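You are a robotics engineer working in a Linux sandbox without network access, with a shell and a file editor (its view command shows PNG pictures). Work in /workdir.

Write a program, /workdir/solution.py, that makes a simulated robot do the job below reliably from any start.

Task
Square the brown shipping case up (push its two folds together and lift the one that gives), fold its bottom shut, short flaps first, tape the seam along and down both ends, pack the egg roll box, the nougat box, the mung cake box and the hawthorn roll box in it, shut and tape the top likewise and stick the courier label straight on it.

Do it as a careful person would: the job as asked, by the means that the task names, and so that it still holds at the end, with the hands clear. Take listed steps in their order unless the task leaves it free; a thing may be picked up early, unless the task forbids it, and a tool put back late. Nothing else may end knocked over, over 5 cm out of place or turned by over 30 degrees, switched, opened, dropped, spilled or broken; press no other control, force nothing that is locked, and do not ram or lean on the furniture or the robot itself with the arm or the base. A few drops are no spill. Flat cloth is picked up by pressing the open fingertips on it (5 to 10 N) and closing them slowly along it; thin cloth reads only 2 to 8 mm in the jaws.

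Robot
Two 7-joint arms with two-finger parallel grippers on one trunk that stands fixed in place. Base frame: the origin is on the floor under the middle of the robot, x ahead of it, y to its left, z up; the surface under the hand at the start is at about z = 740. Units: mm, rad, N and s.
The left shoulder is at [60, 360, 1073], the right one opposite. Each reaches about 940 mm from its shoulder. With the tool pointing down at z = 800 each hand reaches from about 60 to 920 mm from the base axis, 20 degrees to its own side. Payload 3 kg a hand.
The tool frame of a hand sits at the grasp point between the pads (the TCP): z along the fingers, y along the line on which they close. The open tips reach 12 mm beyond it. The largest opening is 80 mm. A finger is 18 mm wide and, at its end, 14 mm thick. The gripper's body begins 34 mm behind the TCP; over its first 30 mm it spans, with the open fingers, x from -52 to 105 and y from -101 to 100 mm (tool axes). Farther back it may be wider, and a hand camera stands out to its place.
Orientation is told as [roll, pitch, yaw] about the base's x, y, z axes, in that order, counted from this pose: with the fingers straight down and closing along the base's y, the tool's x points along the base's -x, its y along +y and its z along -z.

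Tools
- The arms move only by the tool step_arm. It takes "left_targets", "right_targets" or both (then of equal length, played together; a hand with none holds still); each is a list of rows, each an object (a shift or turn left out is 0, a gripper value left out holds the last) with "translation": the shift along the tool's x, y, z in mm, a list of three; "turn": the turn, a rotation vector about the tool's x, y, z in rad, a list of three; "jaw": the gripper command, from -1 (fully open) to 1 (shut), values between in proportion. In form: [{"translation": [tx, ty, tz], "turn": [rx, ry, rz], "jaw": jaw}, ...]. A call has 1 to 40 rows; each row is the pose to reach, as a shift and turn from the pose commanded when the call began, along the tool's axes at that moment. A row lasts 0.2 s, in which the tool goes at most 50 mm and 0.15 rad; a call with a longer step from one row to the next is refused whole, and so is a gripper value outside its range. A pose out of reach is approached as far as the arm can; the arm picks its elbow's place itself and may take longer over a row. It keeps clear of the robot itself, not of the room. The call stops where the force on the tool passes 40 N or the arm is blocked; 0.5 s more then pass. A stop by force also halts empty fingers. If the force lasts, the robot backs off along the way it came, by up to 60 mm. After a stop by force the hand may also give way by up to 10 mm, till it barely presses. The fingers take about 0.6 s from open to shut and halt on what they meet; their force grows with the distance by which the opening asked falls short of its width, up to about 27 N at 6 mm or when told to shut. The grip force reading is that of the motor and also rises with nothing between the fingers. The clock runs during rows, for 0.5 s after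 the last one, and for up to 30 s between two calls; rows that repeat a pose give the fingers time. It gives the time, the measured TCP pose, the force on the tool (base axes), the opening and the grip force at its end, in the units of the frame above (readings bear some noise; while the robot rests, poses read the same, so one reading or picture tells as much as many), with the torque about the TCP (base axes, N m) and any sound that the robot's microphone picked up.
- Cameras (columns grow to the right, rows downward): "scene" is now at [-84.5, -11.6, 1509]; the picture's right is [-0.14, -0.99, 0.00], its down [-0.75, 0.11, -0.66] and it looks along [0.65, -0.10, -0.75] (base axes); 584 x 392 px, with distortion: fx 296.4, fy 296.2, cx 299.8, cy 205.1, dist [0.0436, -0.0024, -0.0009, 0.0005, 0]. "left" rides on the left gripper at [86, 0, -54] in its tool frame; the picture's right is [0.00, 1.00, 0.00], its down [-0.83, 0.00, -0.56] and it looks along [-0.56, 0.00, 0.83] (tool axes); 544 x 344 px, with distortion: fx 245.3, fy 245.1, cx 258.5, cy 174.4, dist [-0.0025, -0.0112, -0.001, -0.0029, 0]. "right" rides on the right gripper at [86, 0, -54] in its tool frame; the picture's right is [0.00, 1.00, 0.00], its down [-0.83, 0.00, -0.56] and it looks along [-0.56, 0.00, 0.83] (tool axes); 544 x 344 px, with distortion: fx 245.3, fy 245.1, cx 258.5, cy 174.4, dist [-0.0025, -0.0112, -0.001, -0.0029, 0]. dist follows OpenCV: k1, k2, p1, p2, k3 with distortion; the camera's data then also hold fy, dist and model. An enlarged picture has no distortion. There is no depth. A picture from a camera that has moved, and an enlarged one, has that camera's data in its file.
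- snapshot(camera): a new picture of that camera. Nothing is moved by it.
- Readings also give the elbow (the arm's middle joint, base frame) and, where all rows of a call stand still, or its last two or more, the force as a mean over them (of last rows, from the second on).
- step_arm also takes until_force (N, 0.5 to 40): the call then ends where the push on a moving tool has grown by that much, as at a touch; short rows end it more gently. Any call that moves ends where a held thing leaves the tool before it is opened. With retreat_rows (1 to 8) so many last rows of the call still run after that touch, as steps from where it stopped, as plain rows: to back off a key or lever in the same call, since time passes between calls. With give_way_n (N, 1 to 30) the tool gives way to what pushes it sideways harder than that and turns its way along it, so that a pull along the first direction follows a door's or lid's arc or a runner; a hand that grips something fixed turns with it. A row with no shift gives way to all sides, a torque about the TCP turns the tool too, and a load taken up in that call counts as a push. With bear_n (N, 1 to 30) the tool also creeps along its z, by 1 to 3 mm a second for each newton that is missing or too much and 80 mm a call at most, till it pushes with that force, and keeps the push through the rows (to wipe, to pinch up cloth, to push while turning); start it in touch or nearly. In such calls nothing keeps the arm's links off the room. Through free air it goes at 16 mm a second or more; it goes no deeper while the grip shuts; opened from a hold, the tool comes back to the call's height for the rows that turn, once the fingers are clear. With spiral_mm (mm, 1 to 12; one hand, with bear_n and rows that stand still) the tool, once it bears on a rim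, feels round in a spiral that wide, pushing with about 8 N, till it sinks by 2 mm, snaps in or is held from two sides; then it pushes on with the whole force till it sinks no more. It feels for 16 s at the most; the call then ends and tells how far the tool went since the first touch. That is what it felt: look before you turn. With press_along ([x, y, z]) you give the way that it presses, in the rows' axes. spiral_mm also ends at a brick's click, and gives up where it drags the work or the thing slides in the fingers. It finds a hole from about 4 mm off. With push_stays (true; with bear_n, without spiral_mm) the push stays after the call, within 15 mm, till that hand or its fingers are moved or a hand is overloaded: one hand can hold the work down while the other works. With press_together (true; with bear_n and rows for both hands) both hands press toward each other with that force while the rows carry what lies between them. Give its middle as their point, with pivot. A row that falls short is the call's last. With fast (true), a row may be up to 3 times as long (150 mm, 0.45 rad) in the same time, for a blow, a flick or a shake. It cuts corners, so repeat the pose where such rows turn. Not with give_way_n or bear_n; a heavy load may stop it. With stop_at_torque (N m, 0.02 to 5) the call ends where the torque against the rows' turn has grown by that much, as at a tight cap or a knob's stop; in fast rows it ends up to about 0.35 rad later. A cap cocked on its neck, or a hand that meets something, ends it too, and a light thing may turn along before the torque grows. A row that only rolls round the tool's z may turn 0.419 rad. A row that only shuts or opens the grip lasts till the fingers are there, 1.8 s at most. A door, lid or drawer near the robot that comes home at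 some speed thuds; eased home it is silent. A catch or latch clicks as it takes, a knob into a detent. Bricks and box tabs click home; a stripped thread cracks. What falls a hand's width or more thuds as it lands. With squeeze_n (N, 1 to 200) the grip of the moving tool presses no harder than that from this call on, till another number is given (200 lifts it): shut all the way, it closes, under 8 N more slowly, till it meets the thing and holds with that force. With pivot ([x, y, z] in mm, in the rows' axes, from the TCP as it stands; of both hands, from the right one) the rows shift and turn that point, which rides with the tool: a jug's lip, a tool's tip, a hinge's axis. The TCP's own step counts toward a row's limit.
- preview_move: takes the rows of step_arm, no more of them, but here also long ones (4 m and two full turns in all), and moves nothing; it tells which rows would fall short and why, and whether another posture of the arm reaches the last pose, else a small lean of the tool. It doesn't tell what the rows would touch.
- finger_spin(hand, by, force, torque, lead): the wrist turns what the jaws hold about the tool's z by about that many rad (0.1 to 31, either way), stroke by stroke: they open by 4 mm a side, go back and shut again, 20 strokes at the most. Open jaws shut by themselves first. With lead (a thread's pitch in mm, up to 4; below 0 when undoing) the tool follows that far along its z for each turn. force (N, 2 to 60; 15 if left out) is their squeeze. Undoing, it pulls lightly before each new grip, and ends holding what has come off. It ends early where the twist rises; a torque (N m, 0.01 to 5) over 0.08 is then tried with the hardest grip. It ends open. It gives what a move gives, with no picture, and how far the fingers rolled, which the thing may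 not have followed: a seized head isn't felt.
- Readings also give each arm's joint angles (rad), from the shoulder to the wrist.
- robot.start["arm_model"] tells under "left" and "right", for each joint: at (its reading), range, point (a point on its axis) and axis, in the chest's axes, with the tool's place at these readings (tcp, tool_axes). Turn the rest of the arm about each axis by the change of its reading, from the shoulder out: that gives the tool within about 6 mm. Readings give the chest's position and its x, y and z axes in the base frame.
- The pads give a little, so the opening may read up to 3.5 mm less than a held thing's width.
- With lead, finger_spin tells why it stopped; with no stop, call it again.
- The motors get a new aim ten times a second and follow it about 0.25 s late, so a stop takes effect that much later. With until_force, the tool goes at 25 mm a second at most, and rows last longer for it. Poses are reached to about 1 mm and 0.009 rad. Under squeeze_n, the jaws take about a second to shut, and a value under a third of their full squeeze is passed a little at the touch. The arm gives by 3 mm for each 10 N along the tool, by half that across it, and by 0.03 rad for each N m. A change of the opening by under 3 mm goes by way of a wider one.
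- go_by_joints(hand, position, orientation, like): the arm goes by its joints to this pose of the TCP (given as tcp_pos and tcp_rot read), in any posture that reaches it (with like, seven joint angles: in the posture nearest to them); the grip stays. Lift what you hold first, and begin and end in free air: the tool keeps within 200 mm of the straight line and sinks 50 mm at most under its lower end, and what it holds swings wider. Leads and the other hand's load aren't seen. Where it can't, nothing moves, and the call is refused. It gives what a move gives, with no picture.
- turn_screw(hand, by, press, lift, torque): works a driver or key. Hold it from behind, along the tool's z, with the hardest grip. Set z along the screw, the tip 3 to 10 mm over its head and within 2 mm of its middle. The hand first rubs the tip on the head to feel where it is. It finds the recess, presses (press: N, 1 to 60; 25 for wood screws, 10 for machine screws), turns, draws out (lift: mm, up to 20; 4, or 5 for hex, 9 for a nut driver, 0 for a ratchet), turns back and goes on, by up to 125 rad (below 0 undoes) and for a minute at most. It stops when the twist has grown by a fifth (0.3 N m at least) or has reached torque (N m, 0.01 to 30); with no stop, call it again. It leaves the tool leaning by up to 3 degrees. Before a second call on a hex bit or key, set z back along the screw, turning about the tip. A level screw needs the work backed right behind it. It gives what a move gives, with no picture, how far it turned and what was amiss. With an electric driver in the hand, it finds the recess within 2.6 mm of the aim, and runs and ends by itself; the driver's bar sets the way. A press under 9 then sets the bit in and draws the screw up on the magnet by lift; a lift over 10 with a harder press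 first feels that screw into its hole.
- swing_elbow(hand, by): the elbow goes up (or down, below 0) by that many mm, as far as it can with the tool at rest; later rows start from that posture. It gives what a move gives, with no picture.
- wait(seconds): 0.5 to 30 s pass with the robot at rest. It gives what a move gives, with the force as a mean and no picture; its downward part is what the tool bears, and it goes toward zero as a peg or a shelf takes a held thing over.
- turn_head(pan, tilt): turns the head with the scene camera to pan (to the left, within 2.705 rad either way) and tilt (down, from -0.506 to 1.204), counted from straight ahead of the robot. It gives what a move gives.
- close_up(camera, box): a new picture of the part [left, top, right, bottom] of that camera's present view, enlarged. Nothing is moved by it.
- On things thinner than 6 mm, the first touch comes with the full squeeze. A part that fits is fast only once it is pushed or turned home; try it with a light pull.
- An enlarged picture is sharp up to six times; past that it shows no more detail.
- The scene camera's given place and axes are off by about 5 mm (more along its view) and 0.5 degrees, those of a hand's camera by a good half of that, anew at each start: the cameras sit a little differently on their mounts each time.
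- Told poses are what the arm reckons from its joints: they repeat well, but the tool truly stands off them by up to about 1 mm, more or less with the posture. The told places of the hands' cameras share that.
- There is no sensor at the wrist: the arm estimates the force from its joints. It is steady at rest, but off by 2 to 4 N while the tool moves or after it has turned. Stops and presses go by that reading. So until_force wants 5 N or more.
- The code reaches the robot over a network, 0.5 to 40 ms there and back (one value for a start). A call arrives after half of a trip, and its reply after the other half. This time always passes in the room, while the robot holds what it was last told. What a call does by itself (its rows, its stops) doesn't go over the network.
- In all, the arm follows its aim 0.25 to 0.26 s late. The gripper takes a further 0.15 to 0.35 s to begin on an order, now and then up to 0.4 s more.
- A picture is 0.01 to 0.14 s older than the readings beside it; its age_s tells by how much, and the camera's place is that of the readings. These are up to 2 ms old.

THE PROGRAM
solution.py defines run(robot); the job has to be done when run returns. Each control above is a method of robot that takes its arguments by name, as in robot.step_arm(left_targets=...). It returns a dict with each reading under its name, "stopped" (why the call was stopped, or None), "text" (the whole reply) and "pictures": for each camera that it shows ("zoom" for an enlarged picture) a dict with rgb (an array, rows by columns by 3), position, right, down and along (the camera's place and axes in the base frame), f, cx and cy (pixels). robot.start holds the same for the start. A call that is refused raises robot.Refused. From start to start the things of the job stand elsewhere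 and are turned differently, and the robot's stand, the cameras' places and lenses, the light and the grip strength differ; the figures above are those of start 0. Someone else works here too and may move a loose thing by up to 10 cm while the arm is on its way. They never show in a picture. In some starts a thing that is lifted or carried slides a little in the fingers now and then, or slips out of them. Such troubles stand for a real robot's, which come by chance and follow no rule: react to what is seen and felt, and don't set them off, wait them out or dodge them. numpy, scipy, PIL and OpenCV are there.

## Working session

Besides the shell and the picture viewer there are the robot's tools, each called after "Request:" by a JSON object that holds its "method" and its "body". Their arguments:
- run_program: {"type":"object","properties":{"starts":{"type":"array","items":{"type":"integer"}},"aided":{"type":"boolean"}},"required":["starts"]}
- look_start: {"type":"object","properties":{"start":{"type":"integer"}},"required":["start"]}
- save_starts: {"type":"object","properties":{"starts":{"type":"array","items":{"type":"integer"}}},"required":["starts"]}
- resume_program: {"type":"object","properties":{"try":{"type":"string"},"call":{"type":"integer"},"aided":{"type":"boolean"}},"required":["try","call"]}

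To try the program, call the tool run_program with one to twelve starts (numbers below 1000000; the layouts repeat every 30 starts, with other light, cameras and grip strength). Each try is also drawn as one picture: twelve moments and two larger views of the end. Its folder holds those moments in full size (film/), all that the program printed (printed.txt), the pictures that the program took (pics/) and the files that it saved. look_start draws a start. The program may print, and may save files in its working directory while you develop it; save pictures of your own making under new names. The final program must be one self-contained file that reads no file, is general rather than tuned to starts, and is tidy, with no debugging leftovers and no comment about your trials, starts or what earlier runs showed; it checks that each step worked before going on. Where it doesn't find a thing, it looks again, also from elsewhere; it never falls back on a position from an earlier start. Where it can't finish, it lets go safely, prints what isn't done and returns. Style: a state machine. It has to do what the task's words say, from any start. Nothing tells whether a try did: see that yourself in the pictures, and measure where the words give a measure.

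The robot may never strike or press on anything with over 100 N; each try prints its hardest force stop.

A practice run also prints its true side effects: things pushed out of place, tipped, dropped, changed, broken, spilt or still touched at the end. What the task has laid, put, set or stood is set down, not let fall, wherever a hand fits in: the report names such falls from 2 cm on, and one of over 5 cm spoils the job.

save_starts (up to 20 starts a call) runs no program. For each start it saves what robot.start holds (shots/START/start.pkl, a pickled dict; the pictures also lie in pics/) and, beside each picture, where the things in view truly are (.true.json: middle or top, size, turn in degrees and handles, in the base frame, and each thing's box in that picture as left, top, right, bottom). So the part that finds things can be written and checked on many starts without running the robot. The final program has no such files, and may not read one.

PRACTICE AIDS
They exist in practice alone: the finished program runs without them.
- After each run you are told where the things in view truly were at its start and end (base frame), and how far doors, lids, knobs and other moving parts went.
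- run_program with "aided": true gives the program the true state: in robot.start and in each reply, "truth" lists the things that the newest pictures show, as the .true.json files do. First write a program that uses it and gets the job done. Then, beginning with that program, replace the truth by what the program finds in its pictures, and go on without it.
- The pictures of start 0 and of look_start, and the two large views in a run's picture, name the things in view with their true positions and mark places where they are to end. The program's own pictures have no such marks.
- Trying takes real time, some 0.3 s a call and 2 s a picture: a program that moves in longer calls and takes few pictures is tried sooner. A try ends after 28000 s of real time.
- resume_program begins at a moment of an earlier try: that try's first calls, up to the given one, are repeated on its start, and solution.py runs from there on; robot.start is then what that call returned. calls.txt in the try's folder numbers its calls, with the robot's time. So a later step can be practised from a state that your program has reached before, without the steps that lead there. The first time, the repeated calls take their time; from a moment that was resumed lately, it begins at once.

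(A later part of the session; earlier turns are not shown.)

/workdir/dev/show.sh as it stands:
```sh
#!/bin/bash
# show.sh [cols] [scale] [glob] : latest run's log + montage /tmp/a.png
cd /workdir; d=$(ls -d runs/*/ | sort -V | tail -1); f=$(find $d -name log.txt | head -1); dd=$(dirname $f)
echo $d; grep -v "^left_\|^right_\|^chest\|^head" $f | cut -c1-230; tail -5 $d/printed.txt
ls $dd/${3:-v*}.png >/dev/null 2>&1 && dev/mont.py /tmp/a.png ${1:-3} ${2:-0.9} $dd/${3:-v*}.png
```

```bash
cd /workdir && sed -n 331,661p src/e_job.py
```

```text
        raise Setback("the case does not stay where it is put")

    def carry(self, case, spot):
        arms = self.arms
        height, aside, roll = (86, 0, 0) if case.rim == RIM_UPRIGHT else (154, 35, 45)
        wide = 135 + FLAP * sin(max(0, -min(case.flaps[2:])))

        def poses(place, lift, half=109):
            return clamp_poses(place.point(0, aside, height + lift), place.angle, roll, 25, half)

        self.reach_ends(case, poses(case, 0, wide), arms.move)
        self.clamp(poses(case, 0))
        arms.move(**both([poses(case, 8), poses(spot, 8)]), step=10, twist=3)
        arms.move(**poses(spot, -1), step=3, hold=2)
        self.release(spot, poses(spot, 0, 118), poses(spot, 10, wide + 5))

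    # ------------------------------------------------------------ flaps

    def open_top(self):
        """Spreads the four top flaps, to let a hand in."""
        case = self.case_at(CASE_SPOT, RIM_UPRIGHT, [OPEN, (-44, -44, 0, 0), SPREAD] if self.setbacks["open_top"] else [OPEN])
        if max(case.flaps[:2]) > -36:
            self.spread_long_flaps(case, 90)
        self.spread_short_flaps(case)
        flaps = need(self.eyes.standing_case(RIM_UPRIGHT, [SPREAD], case), "the flaps are not spread").flaps
        need(max(flaps - SPREAD) < 10, "the flaps are not spread")
        return "pack"

    def spread_long_flaps(self, case, angle):
        """Bends both long flaps outward at once, so that the case is not pushed away."""
        arms = self.arms
        arms.travel(**{hand: [(case.point(0, SIDE[hand] * 170, case.rim + 190), *spread_long(case, hand, 0)[1:]),
                              spread_long(case, hand, 0, 10, 70)] for hand in HANDS})
        arms.move(**{hand: [spread_long(case, hand, 0, 10)] + [spread_long(case, hand, -a) for a in np.linspace(0, angle, 10)]
                     for hand in HANDS}, step=8, hold=2)
        arms.move(**{hand: [spread_long(case, hand, -angle * share) for share in (0.8, 0.55, 0.35)]
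                     + [spread_long(case, hand, -angle * 0.35, above=90)] for hand in HANDS}, step=15)

    def spread_short_flaps(self, case):
        arms = self.arms
        arms.travel(**{hand: [(case.point(SIDE[hand] * 100, SIDE[hand] * 110, case.rim + 150), None),
                              at_short(case, hand, 0, -1, 10, 60)] for hand in HANDS})
        arms.move(**{hand: [at_short(case, hand, 0, -1, 10)] + [at_short(case, hand, -a, -1) for a in range(0, 66, 13)]
                     for hand in HANDS}, step=8, hold=2)
        arms.move(**{hand: [at_short(case, hand, -a, -1) for a in (45, 30, 18)] + [at_short(case, hand, -18, -1, above=70)]
                     for hand in HANDS}, step=15)
        arms.move(right=arms.shifted("right", 120 * case.across + 30 * UP))
        arms.rest(*HANDS)

    def shut_bottom(self):
        self.shut(RIM_BOTTOM_UP, OPEN, self.setbacks["shut_bottom"])
        return "tape_bottom"

    def shut_top(self):
        self.shut(RIM_UPRIGHT, SPREAD, self.setbacks["shut_top"])
        return "tape_top"

    def shut(self, rim, untouched, again):
        """Folds the short flaps, then the long ones, and leaves the left hand holding all of them down."""
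        out = min(untouched[0], -33)
        half_done = [(out, out, *untouched[2:]), (out, out, 54, 54), (-10, out, 54, 54), (50, out, 65, 65), (50, 50, 65, 65), SHUT]
        case = self.case_at(CASE_SPOT, rim, [untouched] + (half_done if again else []))
        far, near, right, left = case.flaps
        if far < 25:
            if max(far, near) > -22:
                self.spread_long_flaps(case, 65)
                far, near = min(far, -34), min(near, -34)
            self.fold_short_flaps(case, min(right, left, 30) - 2, 120 if rim == RIM_BOTTOM_UP else 110)
            self.hold_short_flaps(case)
        self.fold_long_flaps(case, min(far, 35), min(near, 35), far < 25)
        self.case = need(self.eyes.held_case(case), "the flaps are not down")

    def fold_short_flaps(self, case, first, last):
        arms = self.arms
        arms.travel(**{hand: [(case.point(SIDE[hand] * 150, SIDE[hand] * 60, case.rim + 170), at_short(case, hand, 0, 1)[1]),
                              at_short(case, hand, first, 1, 14, 60)] for hand in HANDS})
        arms.move(**{hand: [at_short(case, hand, first, 1, 10)] + [at_short(case, hand, a, 1) for a in np.linspace(first, last, 13)]
                     for hand in HANDS}, step=9, hold=2)
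        arms.move(**{hand: [at_short(case, hand, a, 1) for a in (105, 90, 75, 60, 45)] + [at_short(case, hand, 45, 1, above=70)]
                     for hand in HANDS}, step=15)
        arms.move(right=arms.shifted("right", 120 * case.across + 20 * UP))

    def hold_short_flaps(self, case):
        """The flaps spring back too far for one hand to span them, so the right hand brings its flap down first."""
        arms = self.arms

        def on_own_flap(angle, above=0.0):
            return hold_top(case, "right", 55 * cos(angle) - SHORT_FLAP_DROP + above, HALF_LONG - 55 * sin(angle) - 14, 50, gap=0)

        def on_both_flaps(angle, above=0.0):
            return hold_top(case, "left", 60 * cos(angle) - SHORT_FLAP_DROP + above, 60 * sin(angle) - 58, -58, tilt=0)

        self.elbow_out(case, left=(case.point(-20, -130, case.rim + 150), *on_both_flaps(50)[1:]))
        arms.travel(right=[on_own_flap(45, 90), on_own_flap(45, 15)])
        arms.move(right=[on_own_flap(angle) for angle in (45, 60, 75, 94)], step=8, hold=1)
        arms.travel(left=[on_both_flaps(45, 60), on_both_flaps(45, 12)])
        arms.move(left=[on_both_flaps(angle) for angle in (45, 60, 75, 95)], step=6, hold=2)

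    def elbow_out(self, case, **other):
        """Gives the right arm the posture in which it works on the far side of the case."""
        aside = [520, -420, 1090], tool_axes(-UP, case.across)
        self.arms.travel(right=aside, **other)
        self.arms.swing("right", aside, [-1.0, 0.5, 1.2, 2.2, -0.5, 1.2, -2.0])

    def fold_long_flaps(self, case, far, near, holding):
        """The right hand folds the far flap, the left one the near flap, and then turns to hold both."""
        arms = self.arms
        if holding:
            arms.move(right=arms.shifted("right", 110 * UP + 6 * case.across), step=25)
        else:
            self.elbow_out(case, left=(case.point(45, -170, case.rim + 170), fold_long(case, "left", near)[1]))
        arms.move(right=[fold_long(case, "right", far, 15, 70), fold_long(case, "right", far, 10)], step=25)
        arms.move(right=[fold_long(case, "right", a) for a in np.linspace(far, 88, 12)] + [fold_long(case, "right", 90, -4)],
                  step=8, hold=2)
        need(np.linalg.norm(arms.force("right")) < 20, "the far flap does not go down")
        rise = [arms.shifted("left", 115 * UP - 28 * case.across, 80)] if holding else []
        arms.move(left=rise + [fold_long(case, "left", near, 15, 70), fold_long(case, "left", near, 10)], step=25)
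        arms.move(left=[fold_long(case, "left", a) for a in np.linspace(near, 88, 12)], step=8)
        arms.move(left=[hold_top(case, "left", 0, 47 * cos(yaw) - 2, 47 * sin(yaw) - 21, yaw) for yaw in (0, 13, 26)], twist=4)
        arms.move(left=arms.shifted("left", -4 * UP), step=2, hold=2)
        arms.move(right=[arms.shifted("right", 30 * UP + 20 * case.across), arms.shifted("right", 120 * UP + 130 * case.across)],
                  step=20)
        arms.rest("right")

    # ------------------------------------------------------------ taping

    def tape_bottom(self):
        self.tape(self.case)
        return "turn_over"

    def tape_top(self):
        self.tape(self.case)
        return "label"

    def tape(self, case):
        """Fetches the gun, lays the tape, puts the gun down again and looks at the seam."""
        arms = self.arms
        gun = self.pick_gun()
        level = tool_axes(-UP, -case.across)
        halfway = [620, -300, 1080], level
        waiting = gun_pose(case, -165, 1100 - TABLE - case.rim - ROLLER_REACH, 0)

        def take_back():
            if arms.gap("right") < 10:
                return
            arms.move(right=(at_height(arms.aim["right"][0], max(arms.aim["right"][0][2], 1090)), None), step=15)
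            self.left_off(case)
            arms.travel(right=[gun_pose(case, 0, 80, 0), waiting, (None, level), halfway, gun_grip(GUN_SPOT, 250)])
            self.put_gun(GUN_SPOT)

        arms.move(right=gun_grip(gun, 250), step=20)
        arms.travel(right=halfway)
        arms.swing("right", halfway, [-1.24, 0.87, 1.71, 1.93, -0.87, 1.44, 1.22])
        self.put_down = take_back
        arms.travel(right=[(waiting[0], None), waiting])
        self.lay_tape(case)
        take_back()
        need(self.eyes.is_taped(need(self.eyes.standing_case(case.rim, [SHUT], case), "the flaps have not stayed shut")),
             "the tape does not cover the seam")

    def left_off(self, case):
        arms = self.arms
        if arms.aim["left"][0][2] < 1020:
            arms.move(left=[arms.shifted("left", 60 * UP), arms.shifted("left", 100 * UP - 120 * case.across)], step=20)
            arms.rest("left")

    def lay_tape(self, case):
        """Runs the gun up one end, along the seam and down the other end, feeling for each face, and cuts the tape."""
        arms = self.arms
        reach = ROLLER_REACH

        def roll(*places, step=5):
            """Takes the roller through places and tells the upward force and the torque on the gun at the last one."""
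            arms.move(right=[gun_pose(case, *place, reach) for place in places], step=step, twist=4.5, hold=3)
            return arms.force("right")[2], arms.torque("right") @ case.across

        def hold(height):
            return hold_top(case, "left", height, 10, -62, tilt=32)

        roll((-150, -TAPE_LEG, 0), (-136, -TAPE_LEG, 0), step=20)
        arms.sounds.clear()
        for wall in np.arange(-130, -106, 1.5):
            roll((wall, -TAPE_LEG, 0))
            if "rip" in arms.sounds:
                break
        else:
            roll((-150, -TAPE_LEG, 0))
            raise Setback("the tape did not take")
        edge = wall + 7
        roll((wall, -2, 0), step=3)
        free, _ = roll((wall, 8, 0), (wall + 3, 15, 3), (edge + 6, 18, 10), (edge + 14, 17, 10), step=4)
        for top in np.arange(15, -2, -1.0):
            if roll((edge + 14, top, 10))[0] > free + 8:
                break
        reach += top - 10
        roll((-45, 10, 10))
        # The tape now holds the flaps down; the left hand makes way for the gun and steadies the case.
        arms.move(left=[arms.shifted("left", 18 * UP), hold(15), hold(4)], step=15)
        arms.move(left=hold(-4), step=2, hold=3)
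        end = edge + 223
        roll((end - 5, 10, 10))
        _, free = roll((end + 3, 10, 10), (end + 14, 9, 10), (end + 19, 4, 20), (end + 20, 0, 58), (end + 20, -14, 58), step=8)
        for wall in np.arange(end + 16, end - 4, -1.5):
            if roll((wall, -14, 58))[1] < free - 0.45:
                break
        roll((wall, -TAPE_LEG, 58), step=4)
        arms.sounds.clear()
        for lean in (50, 44, 38, 32, 26, 20):
            roll((wall + 2 + max(0, 41 - lean) * 0.45, -TAPE_LEG, lean))
            if "snap" in arms.sounds:
                break
        cut = "snap" in arms.sounds
        roll((160, -40, lean), (170, 40, 26), step=20)
        need(cut, "the tape was not cut")

    # ------------------------------------------------------------ packing

    def pack(self):
        """Packs the next box."""
        arms = self.arms
        case = self.case_at(CASE_SPOT, RIM_UPRIGHT, [SPREAD])
        name = next(name for name in BOXES if name not in self.packed)
        height, along, lean, beneath = BOXES[name]
        tip = turn(case.across, lean)
        axes = tip @ tool_axes(leaning(case.across, 15), -case.across)
        overhead = case.point(along, 0, 250), axes

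        fallen_in = False
        if self.setbacks["pack"]:
            arms.travel(left=overhead + (62,))
            fallen_in = self.eyes.is_packed(name, case)
            arms.rest("left")
        if not fallen_in:
            box = self.pick_box(name)
            middle = case.point(along, 0, 10 + beneath + box.height / 2 * cos(lean) + box.width / 2 * abs(sin(lean)))
            p = middle + tip @ UP * (box.height / 2 - 2)
            arms.travel(left=(at_height(p, 990), axes))
            arms.move(left=(p + 60 * UP, axes), step=20)
            arms.move(left=(p, axes), step=5, hold=2, feel=10)
            need(arms.gap("left") > 20, f"the {name} has slipped out")
            need(arms.aim["left"][0][2] < p[2] + 20, f"the {name} does not go in")
            self.put_down = None
            arms.grip("left", box.width + 8)
            arms.move(left=[(p + 50 * UP, axes), (at_height(p, 990), axes)], step=15)
            need(self.eyes.is_packed(name, case), f"the {name} is not to be seen in the case")
            arms.rest("left")
        self.packed.append(name)
        return "pack" if len(self.packed) < len(BOXES) else "shut_top"

    def pick_box(self, name):
        """Lifts a box and tells how it lay."""
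        arms = self.arms

        def put_back():
            if arms.gap("left") > 20:
                arms.travel(left=[(at_height(arms.aim["left"][0], 990), None), box_grip(box, 200), box_grip(box, 30)])
                arms.move(left=box_grip(box), step=5, feel=10)
                arms.grip("left", 62)

        for _ in range(self.TRIES):
            box = need(self.eyes.box(name), f"the {name} is not to be seen")
            arms.travel(left=box_grip(box, 220) + (62,))
            box = self.close_in("left", box, box_grip, (110, 50), lambda near: self.eyes.box(name, near))
            if box:
                arms.move(left=box_grip(box, 25))
                if not arms.move(left=box_grip(box), step=5, hold=1, feel=10) and abs(arms.grip("left", 0) - box.width) < 6:
                    self.put_down = put_back
                    arms.move(left=[box_grip(box, 20), box_grip(box, 200)], step=25)
                    return box
                arms.grip("left", 62)
            arms.rest("left")
        raise Setback(f"the {name} is not in the fingers")

    # ------------------------------------------------------------ the label

    def label(self):
        """Takes the case away from the feeder, lays the label along its far flap and presses it on."""
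        case = self.case_at(LABEL_SPOT, RIM_UPRIGHT, [SHUT])
        if not (self.setbacks["label"] and self.eyes.stuck_label(case)):
            self.pick_label()
            self.lay_label(self.eyes.standing_case(RIM_UPRIGHT, [SHUT], case, hands_free=False) or case)
        label = need(self.eyes.stuck_label(case), "the label is not on the case")
        self.press_label(label, case.rim + CARD / 2)
        label = need(self.eyes.stuck_label(case), "the label has not stayed on the case")
        case = need(self.eyes.standing_case(RIM_UPRIGHT, [SHUT], case), "the case is not to be seen")
        if abs(wrap(label.angle - case.angle, 180)) > 5:
            print("Not done: the label is on the case, but not straight.")
        return "return_gun"

    def pick_label(self):
        """Bends the label's free end up with the lower pad, shuts on it and peels the label off its feeder."""
        arms = self.arms
        label = need(self.eyes.label(), "the label is not to be seen")
        self.eyes.from_above("right", label.middle, label.angle, 290, 130)
        label = need(self.eyes.label(label), "the label is no longer where it was seen")
        label = need(self.close_in("right", label, lambda at, back: label_grip(at, 0, 46, -back, 8), (90, 35), self.eyes.label),
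                     "the label is no longer where it was seen")
        arms.move(right=label_grip(label, 0, 46, -15, 8))
        arms.move(right=label_grip(label, 0, 46, 14, 5), step=6, hold=1)
        arms.move(right=[label_grip(label, bend, 46) for bend in range(0, 61, 15)]
                  + [label_grip(label, 60, gap) for gap in (38, 30, 22, 14, 7, 0)], step=4, hold=5)
        arms.move(right=[arms.shifted("right", 25 * UP), arms.shifted("right", 140 * UP)], step=8)

    def lay_label(self, case):
        """Sets the label's hanging end on the flap, lowers the rest about it and draws the fingers off."""
        arms = self.arms
        arms.travel(right=[label_over(case, 62, 70), label_over(case, 62, 12)])
        arms.move(right=[label_over(case, slope, 1) for slope in (62, 52, 42, 32, 22, 12, 2)], step=4, hold=2)
        arms.grip("right", 10)
        arms.move(right=[label_over(case, 2, 2, 12), label_over(case, 2, 3, 38)], step=3)
        arms.move(right=label_over(case, 2, 60, 60), step=15)
        arms.rest("right")

    def press_label(self, label, top):
        """Dabs each third of the label, first down its middle, then along its edges."""
        arms = self.arms

        def dab(along, height, gap):
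            return label.point(along, 0, top + 12 + height), tool_axes(-UP, label.along), gap

        arms.travel(right=[dab(-30, 120, 0), dab(-30, 40, 0)])
        for gap, places in ((0, (-30, 0, 30)), (26, (30, 0, -30))):
            arms.move(right=dab(places[0], 6, gap), step=15, hold=4)
            arms.move(right=[dab(along, height, gap) for along in places for height in (6, 3, 1.5, 0, -1.5, -3, -4, -4, -4, 6)],
                      step=15)
        arms.move(right=dab(-30, 80, 26))
        arms.rest("right")


def run(robot):
    Job(robot).run()
```

```bash
cd /workdir && cat dev/harness.py dev/b.sh dev/l.sh dev/s.sh dev/v1.py; ls runs | tail -20
```

```text
# ======================= dev harness
from PIL import Image
np.set_printoptions(precision=1,suppress=True,linewidth=200)
_log=open('log.txt','w')
def log(*a): print(*a,file=_log,flush=True)
import traceback,sys
class Tap:
    """counts and logs calls"""
    def __init__(s,robot,base): s.r=robot; s.n=base; s.start=robot.start; s.Refused=robot.Refused; s.T={}; s.k=0
    def __getattr__(s,name):
        def f(**kw):
            r=getattr(s.r,name)(**kw); s.n+=1
            fr=[x for x in traceback.extract_stack() if x.name not in('f','call','_play','move','travel','swing','grip','run','<module>','squeezing')][-1]
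            if 'left_tcp_pos' in r:
                hs=[h for h in HANDS if h+'_targets' in kw or kw.get('hand')==h]
                t=' '.join(f"{h[0].upper()}{np.array(r[h+'_tcp_pos'])} F{np.array(r.get(h+'_mean force') or r[h+'_force']).round()} g{r[h+'_finger_gap']:.0f} q{np.array(r[h+'_joint angles'])}" for h in hs)
                if 'tape' in fr.name: t+=f" Tb{np.array(r['right_torque'])@CASE_SPOT.across*1000:.0f} g{r['right_finger_gap']}"
                x=r.get('heard') or ''
                if r['stopped']: x+=' STOP '+r['stopped'][:100]
                if 'out of reach' in r['text']: x+=' REACH '+[l for l in r['text'].split('\n') if 'out of reach' in l][0][:170]
                log(f"{s.n} {fr.name}",' '.join(t.split()),x)
            if 'truth' in r and 'pictures' in r and r['pictures']:
                s.now={t['name'].replace('brown shipping ',''):t for t in r['truth']}; s.T.update(s.now)
            return r
        return f
    def shot(s,tag,cam='scene',box=None):
        if cam=='scene' and box is None: box=s.box([490,-200,830],300)
        r=s.snapshot(camera=cam) if box in(None,0) else s.close_up(camera=cam,box=box)
        s.k+=1; pc=next(iter(r['pictures'].values())); Image.fromarray(pc['rgb'][::-1,::-1] if pc['down'][2]>.6 else pc['rgb']).save(f'v{s.k:02d}_{tag}_{s.n}.png')
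        T=getattr(s,'now',{}); c=T.get('case',{})
        sh=lambda n:''.join(w[0] if w not in('back','bottom') else {'back':'b','bottom':'B'}[w] for w in n.split()[1:])
        log(f'{s.n} SHOT {tag}',c.get('centre'),c.get('yaw'),c.get('tilt'),' '.join(f"{sh(n)}={t['now']:.0f}" for n,t in sorted(T.items()) if 'now' in t))
        return T
    def box(s,p,w):
        if 'cam' not in s.__dict__: s.cam=s.snapshot(camera='scene')['pictures']['scene']
        c=s.cam; d=np.array(p)-c['position']; u=c['cx']+c['f']*(d@c['right'])/(d@c['along']); v=c['cy']+c['f']*(d@c['down'])/(d@c['along'])
        return [max(0,int(u-w/2)),max(0,int(v-w/3)),min(583,int(u+w/2)),min(391,int(v+w/3))]
import pickle
class TrueEyes:
    def __init__(s,tap,arms): s.t=tap; s.arms=arms
    def snap(s,cam,kind,box=None):
        r=s.t.snapshot(camera=cam) if box is None else s.t.close_up(camera=cam,box=box); s.t.k+=1
        if box is not None: cam='zoom'
        pickle.dump({'pic':r['pictures'][cam],'truth':r['truth'],'cam':cam,'reading':{k:v for k,v in s.arms.reading.items() if k not in('pictures',)}},open(f'd{s.t.n:03d}_{kind}_{cam}.pkl','wb'))
        T=s.t.now; c=T.get('case',{})
        sh=lambda n:''.join(w[0] if w not in('back','bottom') else {'back':'b','bottom':'B'}[w] for w in n.split()[1:])
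        if cam!='zoom' and kind not in('gun','box','all','label'): log(f'{s.t.n} SEE {kind}',c.get('centre'),c.get('yaw'),c.get('tilt'),' '.join(f"{sh(n)}={t['now']:.0f}" for n,t in sorted(T.items()) if 'now' in t))
        return T
    def zoom(s,kind,p=[468,-190,840],w=260): s.snap('scene',kind,s.t.box(p,w))
    def view(s,hand,target,bear,dist,height,kind):
        s.arms.travel(**{hand:(at_height(target,TABLE+height-54)-(dist-86)*heading(bear),tool_axes(-UP,-heading(bear)),80)})
        T=s.snap(hand,kind); return T
    def gun(s,near):
        T=s.snap('right','gun')
        t=T.get('red tape gun') or s.snap('scene','all').get('red tape gun')
        if t is None: log('NO GUN'); return near or Place([520,-500],-10)
        p=Place(t['centre'],t['yaw']); p=Place(p.point(37.8,5.6),t['yaw']); log('gun',p.middle,p.angle,t['tilt']); return p
    def blank(s):
        T=s.snap('scene','blank'); t=T.get('case') or s.t.T.get('case')
        T=s.view('right',Place(t['centre'],t['yaw']).point(73.5) if t else [490,-220],0,170,360,'blank'); t=T.get('case') or t
        p=Place(Place(t['centre'],t['yaw']).point(73.5),t['yaw'])
        if p.is_at(BLANK_SPOT,12,3):
            s.view('right',p.middle,90,170,360,'blank'); s.view('right',p.middle,170,170,360,'blank'); s.arms.rest('right'); s.zoom('blank',[452,-285,740])
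        return Place(Place(t['centre'],t['yaw']).point(73.5),t['yaw'])
    def tube(s):
        s.snap('scene','tube'); s.zoom('tube',[452,-285,800]); s.view('right',[470,-280],0,170,400,'tube'); s.arms.rest('right')
        T=s.t.T; t=T['case']; return Place(t['centre'],t['yaw'],opening=180-T['case back wall']['now'] if 'case back wall' in T else T['case left wall']['now'])
    def case(s,rim,kind):
        s.snap('scene',kind); s.zoom(kind)
        if kind!='far':
            s.view('right',CASE_SPOT.middle,*((85,270,rim+240) if kind=='held' else (75,190,rim+280)),kind); s.arms.rest('right')
        T=s.t.T; t=T['case']; sh=next((s.t.now[n]['now'] for n in('case left wall','case right wall') if n in s.t.now),87.5)
        p=Place(t['centre'],t['yaw']); sg=1 if rim>150 else -1
        p=Place(p.point(75*cos(sh),sg*76.75),t['yaw'],rim=rim); log('case',p.middle,p.angle); return p
    def box(s,name,near):
        T=s.snap('left','box') if near else s.snap('scene','all')
        if name not in T and not near: s.snap('left','box')
        t=s.t.T[name]; log(name,t['centre'],t['yaw'],t['tilt'],name in s.t.now); return Place(t['centre'],t['yaw'],top=t['foot_top_z'][1]-TABLE)
    def label(s):
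        s.snap('scene','label'); t=s.t.T['courier label']
        s.view('right',t['centre'],t['yaw']+90,130,290,'label'); t=s.t.T['courier label']; log('label',t); return Place(t['centre'],t['yaw']+90)
def run(robot):
    tap=Tap(robot,BASE)
    if 'left_tcp_pos' not in robot.start: tap.start=tap.wait(seconds=.5)
    arms=Arms(tap); job=Job(arms,TrueEyes(tap,arms)); job.gun=GUN_SPOT; job.tap=tap; state=FIRST
    setup(job)
    try:
        while state and state!=LAST:
            log('==',state,'from call',tap.n); state=getattr(job,state)()
        log('== end at call',tap.n)
    except Exception: log(traceback.format_exc())
    job.eyes.zoom('end'); tap.shot('end'); log(tap.T.get('courier label'))
def setup(job): pass
def probe(job,tag,**paths):
    """preview a move; log the first complaint"""
    a=job.arms; kw={}
    for h,path in paths.items():
        o,own=a.aim[h]
        kw[h+'_targets']=[{'translation':(own.T@(p[0]-o)).tolist(),'turn':Rotation.from_matrix(own.T@p[1]).as_rotvec().tolist()} for p in path]
    r=job.tap.preview_move(**kw); log('PROBE',tag,' '.join(r['text'].split())[:260])
#!/bin/bash
# b.sh FIRST LAST BASE [extra.py] : dev build
cd /workdir; cat src/*.py dev/harness.py $4 > solution.py; echo "FIRST,LAST,BASE='$1','$2',$3" >> solution.py; python3 -m py_compile solution.py && rm -rf __pycache__
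#!/bin/bash
# compact log of the latest run
cd /workdir; dev/show.sh ${1:-3} ${2:-0.9} $3 | sed 's/ q\[[^]]*\]//g; s/\.[0-9]\?\([] ]\)/\1/g; s/\[ /[/g; s/stopped in row/row/; s/the force on the tool//' | cut -c1-150 | grep -v " rest \|^  *[~^]*$\|^    [a-z^~]\|^  File.*\(_play\|in move\|in run\)"; date +%T
#!/bin/bash
# s.sh N [tail] : short log of the N latest runs
cd /workdir; for d in $(ls -d runs/*/ | sort -V | tail -${1:-1}); do echo "#### $d"; cat $d/log.txt | sed 's/ q\[[^]]*\]//g; s/\.[0-9]\?\([] ,]\)/\1/g; s/\[ /[/g' | awk -v n=${2:-6} '{l[NR]=$0} /^==|STOP|REACH|SEE|^gun|^case|box|^label|Setback|Error|^[!#]/{k[NR]=1} /^Traceback/{for(i=NR-n;i<NR;i++)k[i]=1} END{for(i=1;i<=NR;i++) if(k[i]) print substr(l[i],1,170)}'; tail -3 $d/printed.txt; done; date +%T
import sys,glob,pickle,json,time,re
exec(''.join(open(f).read() for f in sorted(glob.glob('src/[abc]*.py'))))
from PIL import Image
np.set_printoptions(precision=1,suppress=True,linewidth=200)
def D(f):
    d=pickle.load(open(f,'rb')); d['T']={t['name'].replace('brown shipping ',''):t for t in d['truth']}; d['f']=f; return d
def draw(v,solids,tag='',crop=None):
    im=cv2.resize(v.picture['rgb'],None,fx=2,fy=2,interpolation=cv2.INTER_CUBIC); w,n=v.outline(solids,5)
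    for p in v.project(w@np.vstack(solids)): cv2.circle(im,tuple(((p+.25)*2*16).astype(int).tolist()),16,(0,255,255),-1,cv2.LINE_AA,4)
    c=v.project(np.vstack(solids)); m=((c.min(0)+c.max(0))).astype(int); r=int(max(np.ptp(c,axis=0).max()*1.15,60)); r=min(r,450)
    im=cv2.getRectSubPix(im,(2*r,2*r),tuple(map(float,np.clip(m,0,np.array(im.shape[1::-1])-1)))); im=cv2.resize(im,(450,450),interpolation=cv2.INTER_AREA); cv2.putText(im,tag,(2,14),0,.5,(255,255,0)); return im
def show(ims,cols=4,sc=1):
    ims=list(ims)
    while len(ims)%cols: ims.append(ims[0]*0)
    Image.fromarray(cv2.resize(np.vstack([np.hstack(ims[i:i+cols]) for i in range(0,len(ims),cols)]),None,fx=sc,fy=sc,interpolation=cv2.INTER_AREA)).save('/tmp/a.png')
def true_blank(T):
    if 'case' in T: t=T['case']; return np.r_[Place(t['centre'],t['yaw']).point(73.5)[:2],t['yaw']]
def true_case(T,rim):
    if 'case' not in T: return None
    t=T['case']; sh=next((T[n]['now'] for n in('case left wall','case right wall') if n in T),87.5)
    return np.r_[Place(t['centre'],t['yaw']).point(75*cos(sh),(1 if rim>150 else -1)*76.75)[:2],t['yaw']]
def true_gun(T):
    if 'red tape gun' in T: t=T['red tape gun']; return np.r_[Place(t['centre'],t['yaw']).point(37.8,9.1)[:2],t['yaw']]
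def tag(f): return re.sub(r'.*start|\.pkl','',f)
def items(r):
    """(data, model, truth values, spreads) for each case picture of a run"""
    out=[]; ds=[D(f) for f in sorted(glob.glob(r+'/d*.pkl'))]; rim=RIM_BOTTOM_UP; seen=[]
    for i,d in enumerate(ds):
        k=d['f'].split('/')[-1].split('_')[1]; n=int(d['f'].split('/')[-1][1:4]); d['k']=k; d['n']=n
        if k not in('blank','tube','open','held','shut','spread','far'): continue
        T={}
        for e in ds:
            kk=e['f'].split('/')[-1].split('_')[1]; m=int(e['f'].split('/')[-1][1:4])
            if kk==k and abs(m-n)<=(6 if k=='blank' else 3): T.update(e['T'])
        if 'case' not in T: continue
        t=T['case']; now=lambda name,dflt:T['case '+name]['now'] if 'case '+name in T else dflt
        op=now('left wall',180-now('back wall',92))
        if k=='blank': out.append((d,tube_shape,np.r_[t['centre'][:2],t['yaw'],2],[.4,.4,.35,.01]))
        elif k=='tube': out.append((d,tube_shape,np.r_[t['centre'][:2],t['yaw'],op],[.4,.4,.35,.4]))
        elif t['tilt']>80:
            rim=RIM_BOTTOM_UP if t['centre'][2]>830 else RIM_UPRIGHT; w='bottom' if rim>150 else 'top'; df={'open':0,'spread':-35}.get(k,90)
            fl=[now(f'{x} {w} flap',df) for x in(('back','front') if rim>150 else('front','back'))+('right','left')]
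            out.append((d,(lambda rim:lambda v:case_shape(v,rim))(rim),np.r_[true_case(T,rim),(op-90)*(1 if rim>150 else -1),0,fl],[.4,.4,.35,.5,3,1,1,2,2]))
    return out
def blank_shape(values): return tube_shape([*Place(values[:2], values[2]).point(-75)[:2], values[2], 2])
058_start0
059_start0
060_start0
061_start0
062_start0
063_start0
064_start0
065_start0
066_start19
066_start4
067_start19
068_start19
069_start14
069_start19
069_start4
069_start7
069_start8
069_start9
070_start4
070_start7
```

```bash
cd /workdir && df -h . | tail -1; du -sh runs; ls runs/069_start8 | head -20; ls runs/069_start8/pics | head; ls runs/069_start8/pics | wc -l; ls runs/069_start8/*.pkl | xargs -n1 basename | tr '\n' ' '; cat runs/069_start8/pics/$(ls runs/069_start8/pics | grep json | sed -n 5p)
```

```text
/dev/vda        252G  2.2G   79G   3% /
709M	runs
calls.txt
d004_gun_right.pkl
d006_gun_right.pkl
d018_blank_scene.pkl
d020_blank_right.pkl
d029_blank_scene.pkl
d031_blank_right.pkl
d033_blank_right.pkl
d035_blank_right.pkl
d040_blank_zoom.pkl
d058_tube_scene.pkl
d059_tube_zoom.pkl
d061_tube_right.pkl
d073_open_scene.pkl
d074_open_zoom.pkl
d076_open_right.pkl
d100_held_scene.pkl
d101_held_zoom.pkl
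d103_held_right.pkl
d107_gun_right.pkl
000_left.json
000_left.png
000_right.json
000_right.png
000_scene.json
000_scene.png
004_right.json
004_right.png
007_right.json
007_right.png
112
d004_gun_right.pkl d006_gun_right.pkl d018_blank_scene.pkl d020_blank_right.pkl d029_blank_scene.pkl d031_blank_right.pkl d033_blank_right.pkl d035_blank_right.pkl d040_blank_zoom.pkl d058_tube_scene.pkl d059_tube_zoom.pkl d061_tube_right.pkl d073_open_scene.pkl d074_open_zoom.pkl d076_open_right.pkl d100_held_scene.pkl d101_held_zoom.pkl d103_held_right.pkl d107_gun_right.pkl d154_shut_scene.pkl d155_shut_zoom.pkl d157_shut_right.pkl d170_open_scene.pkl d171_open_zoom.pkl d173_open_right.pkl d186_spread_scene.pkl d187_spread_zoom.pkl d189_spread_right.pkl d192_all_scene.pkl d194_box_left.pkl d204_all_scene.pkl d206_box_left.pkl d216_all_scene.pkl d218_box_left.pkl d228_all_scene.pkl d230_box_left.pkl d242_spread_scene.pkl d243_spread_zoom.pkl d245_spread_right.pkl d266_held_scene.pkl d267_held_zoom.pkl d269_held_right.pkl d273_gun_right.pkl d320_shut_scene.pkl d321_shut_zoom.pkl d323_shut_right.pkl d335_label_scene.pkl d337_label_right.pkl d342_far_scene.pkl d343_far_zoom.pkl d354_end_zoom.pkl {"position": [431.6, -369.4, 952.5], "right": [0.4395, 0.8982, -0.0028], "down": [0.7418, -0.3612, 0.5651], "along": [0.5066, -0.2504, -0.825], "f": 245.3, "cx": 258.5, "cy": 174.4, "fy": 245.1, "dist": [-0.0025, -0.0112, -0.001, -0.0029, 0], "model": "radial", "age_s": 0.109}
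```

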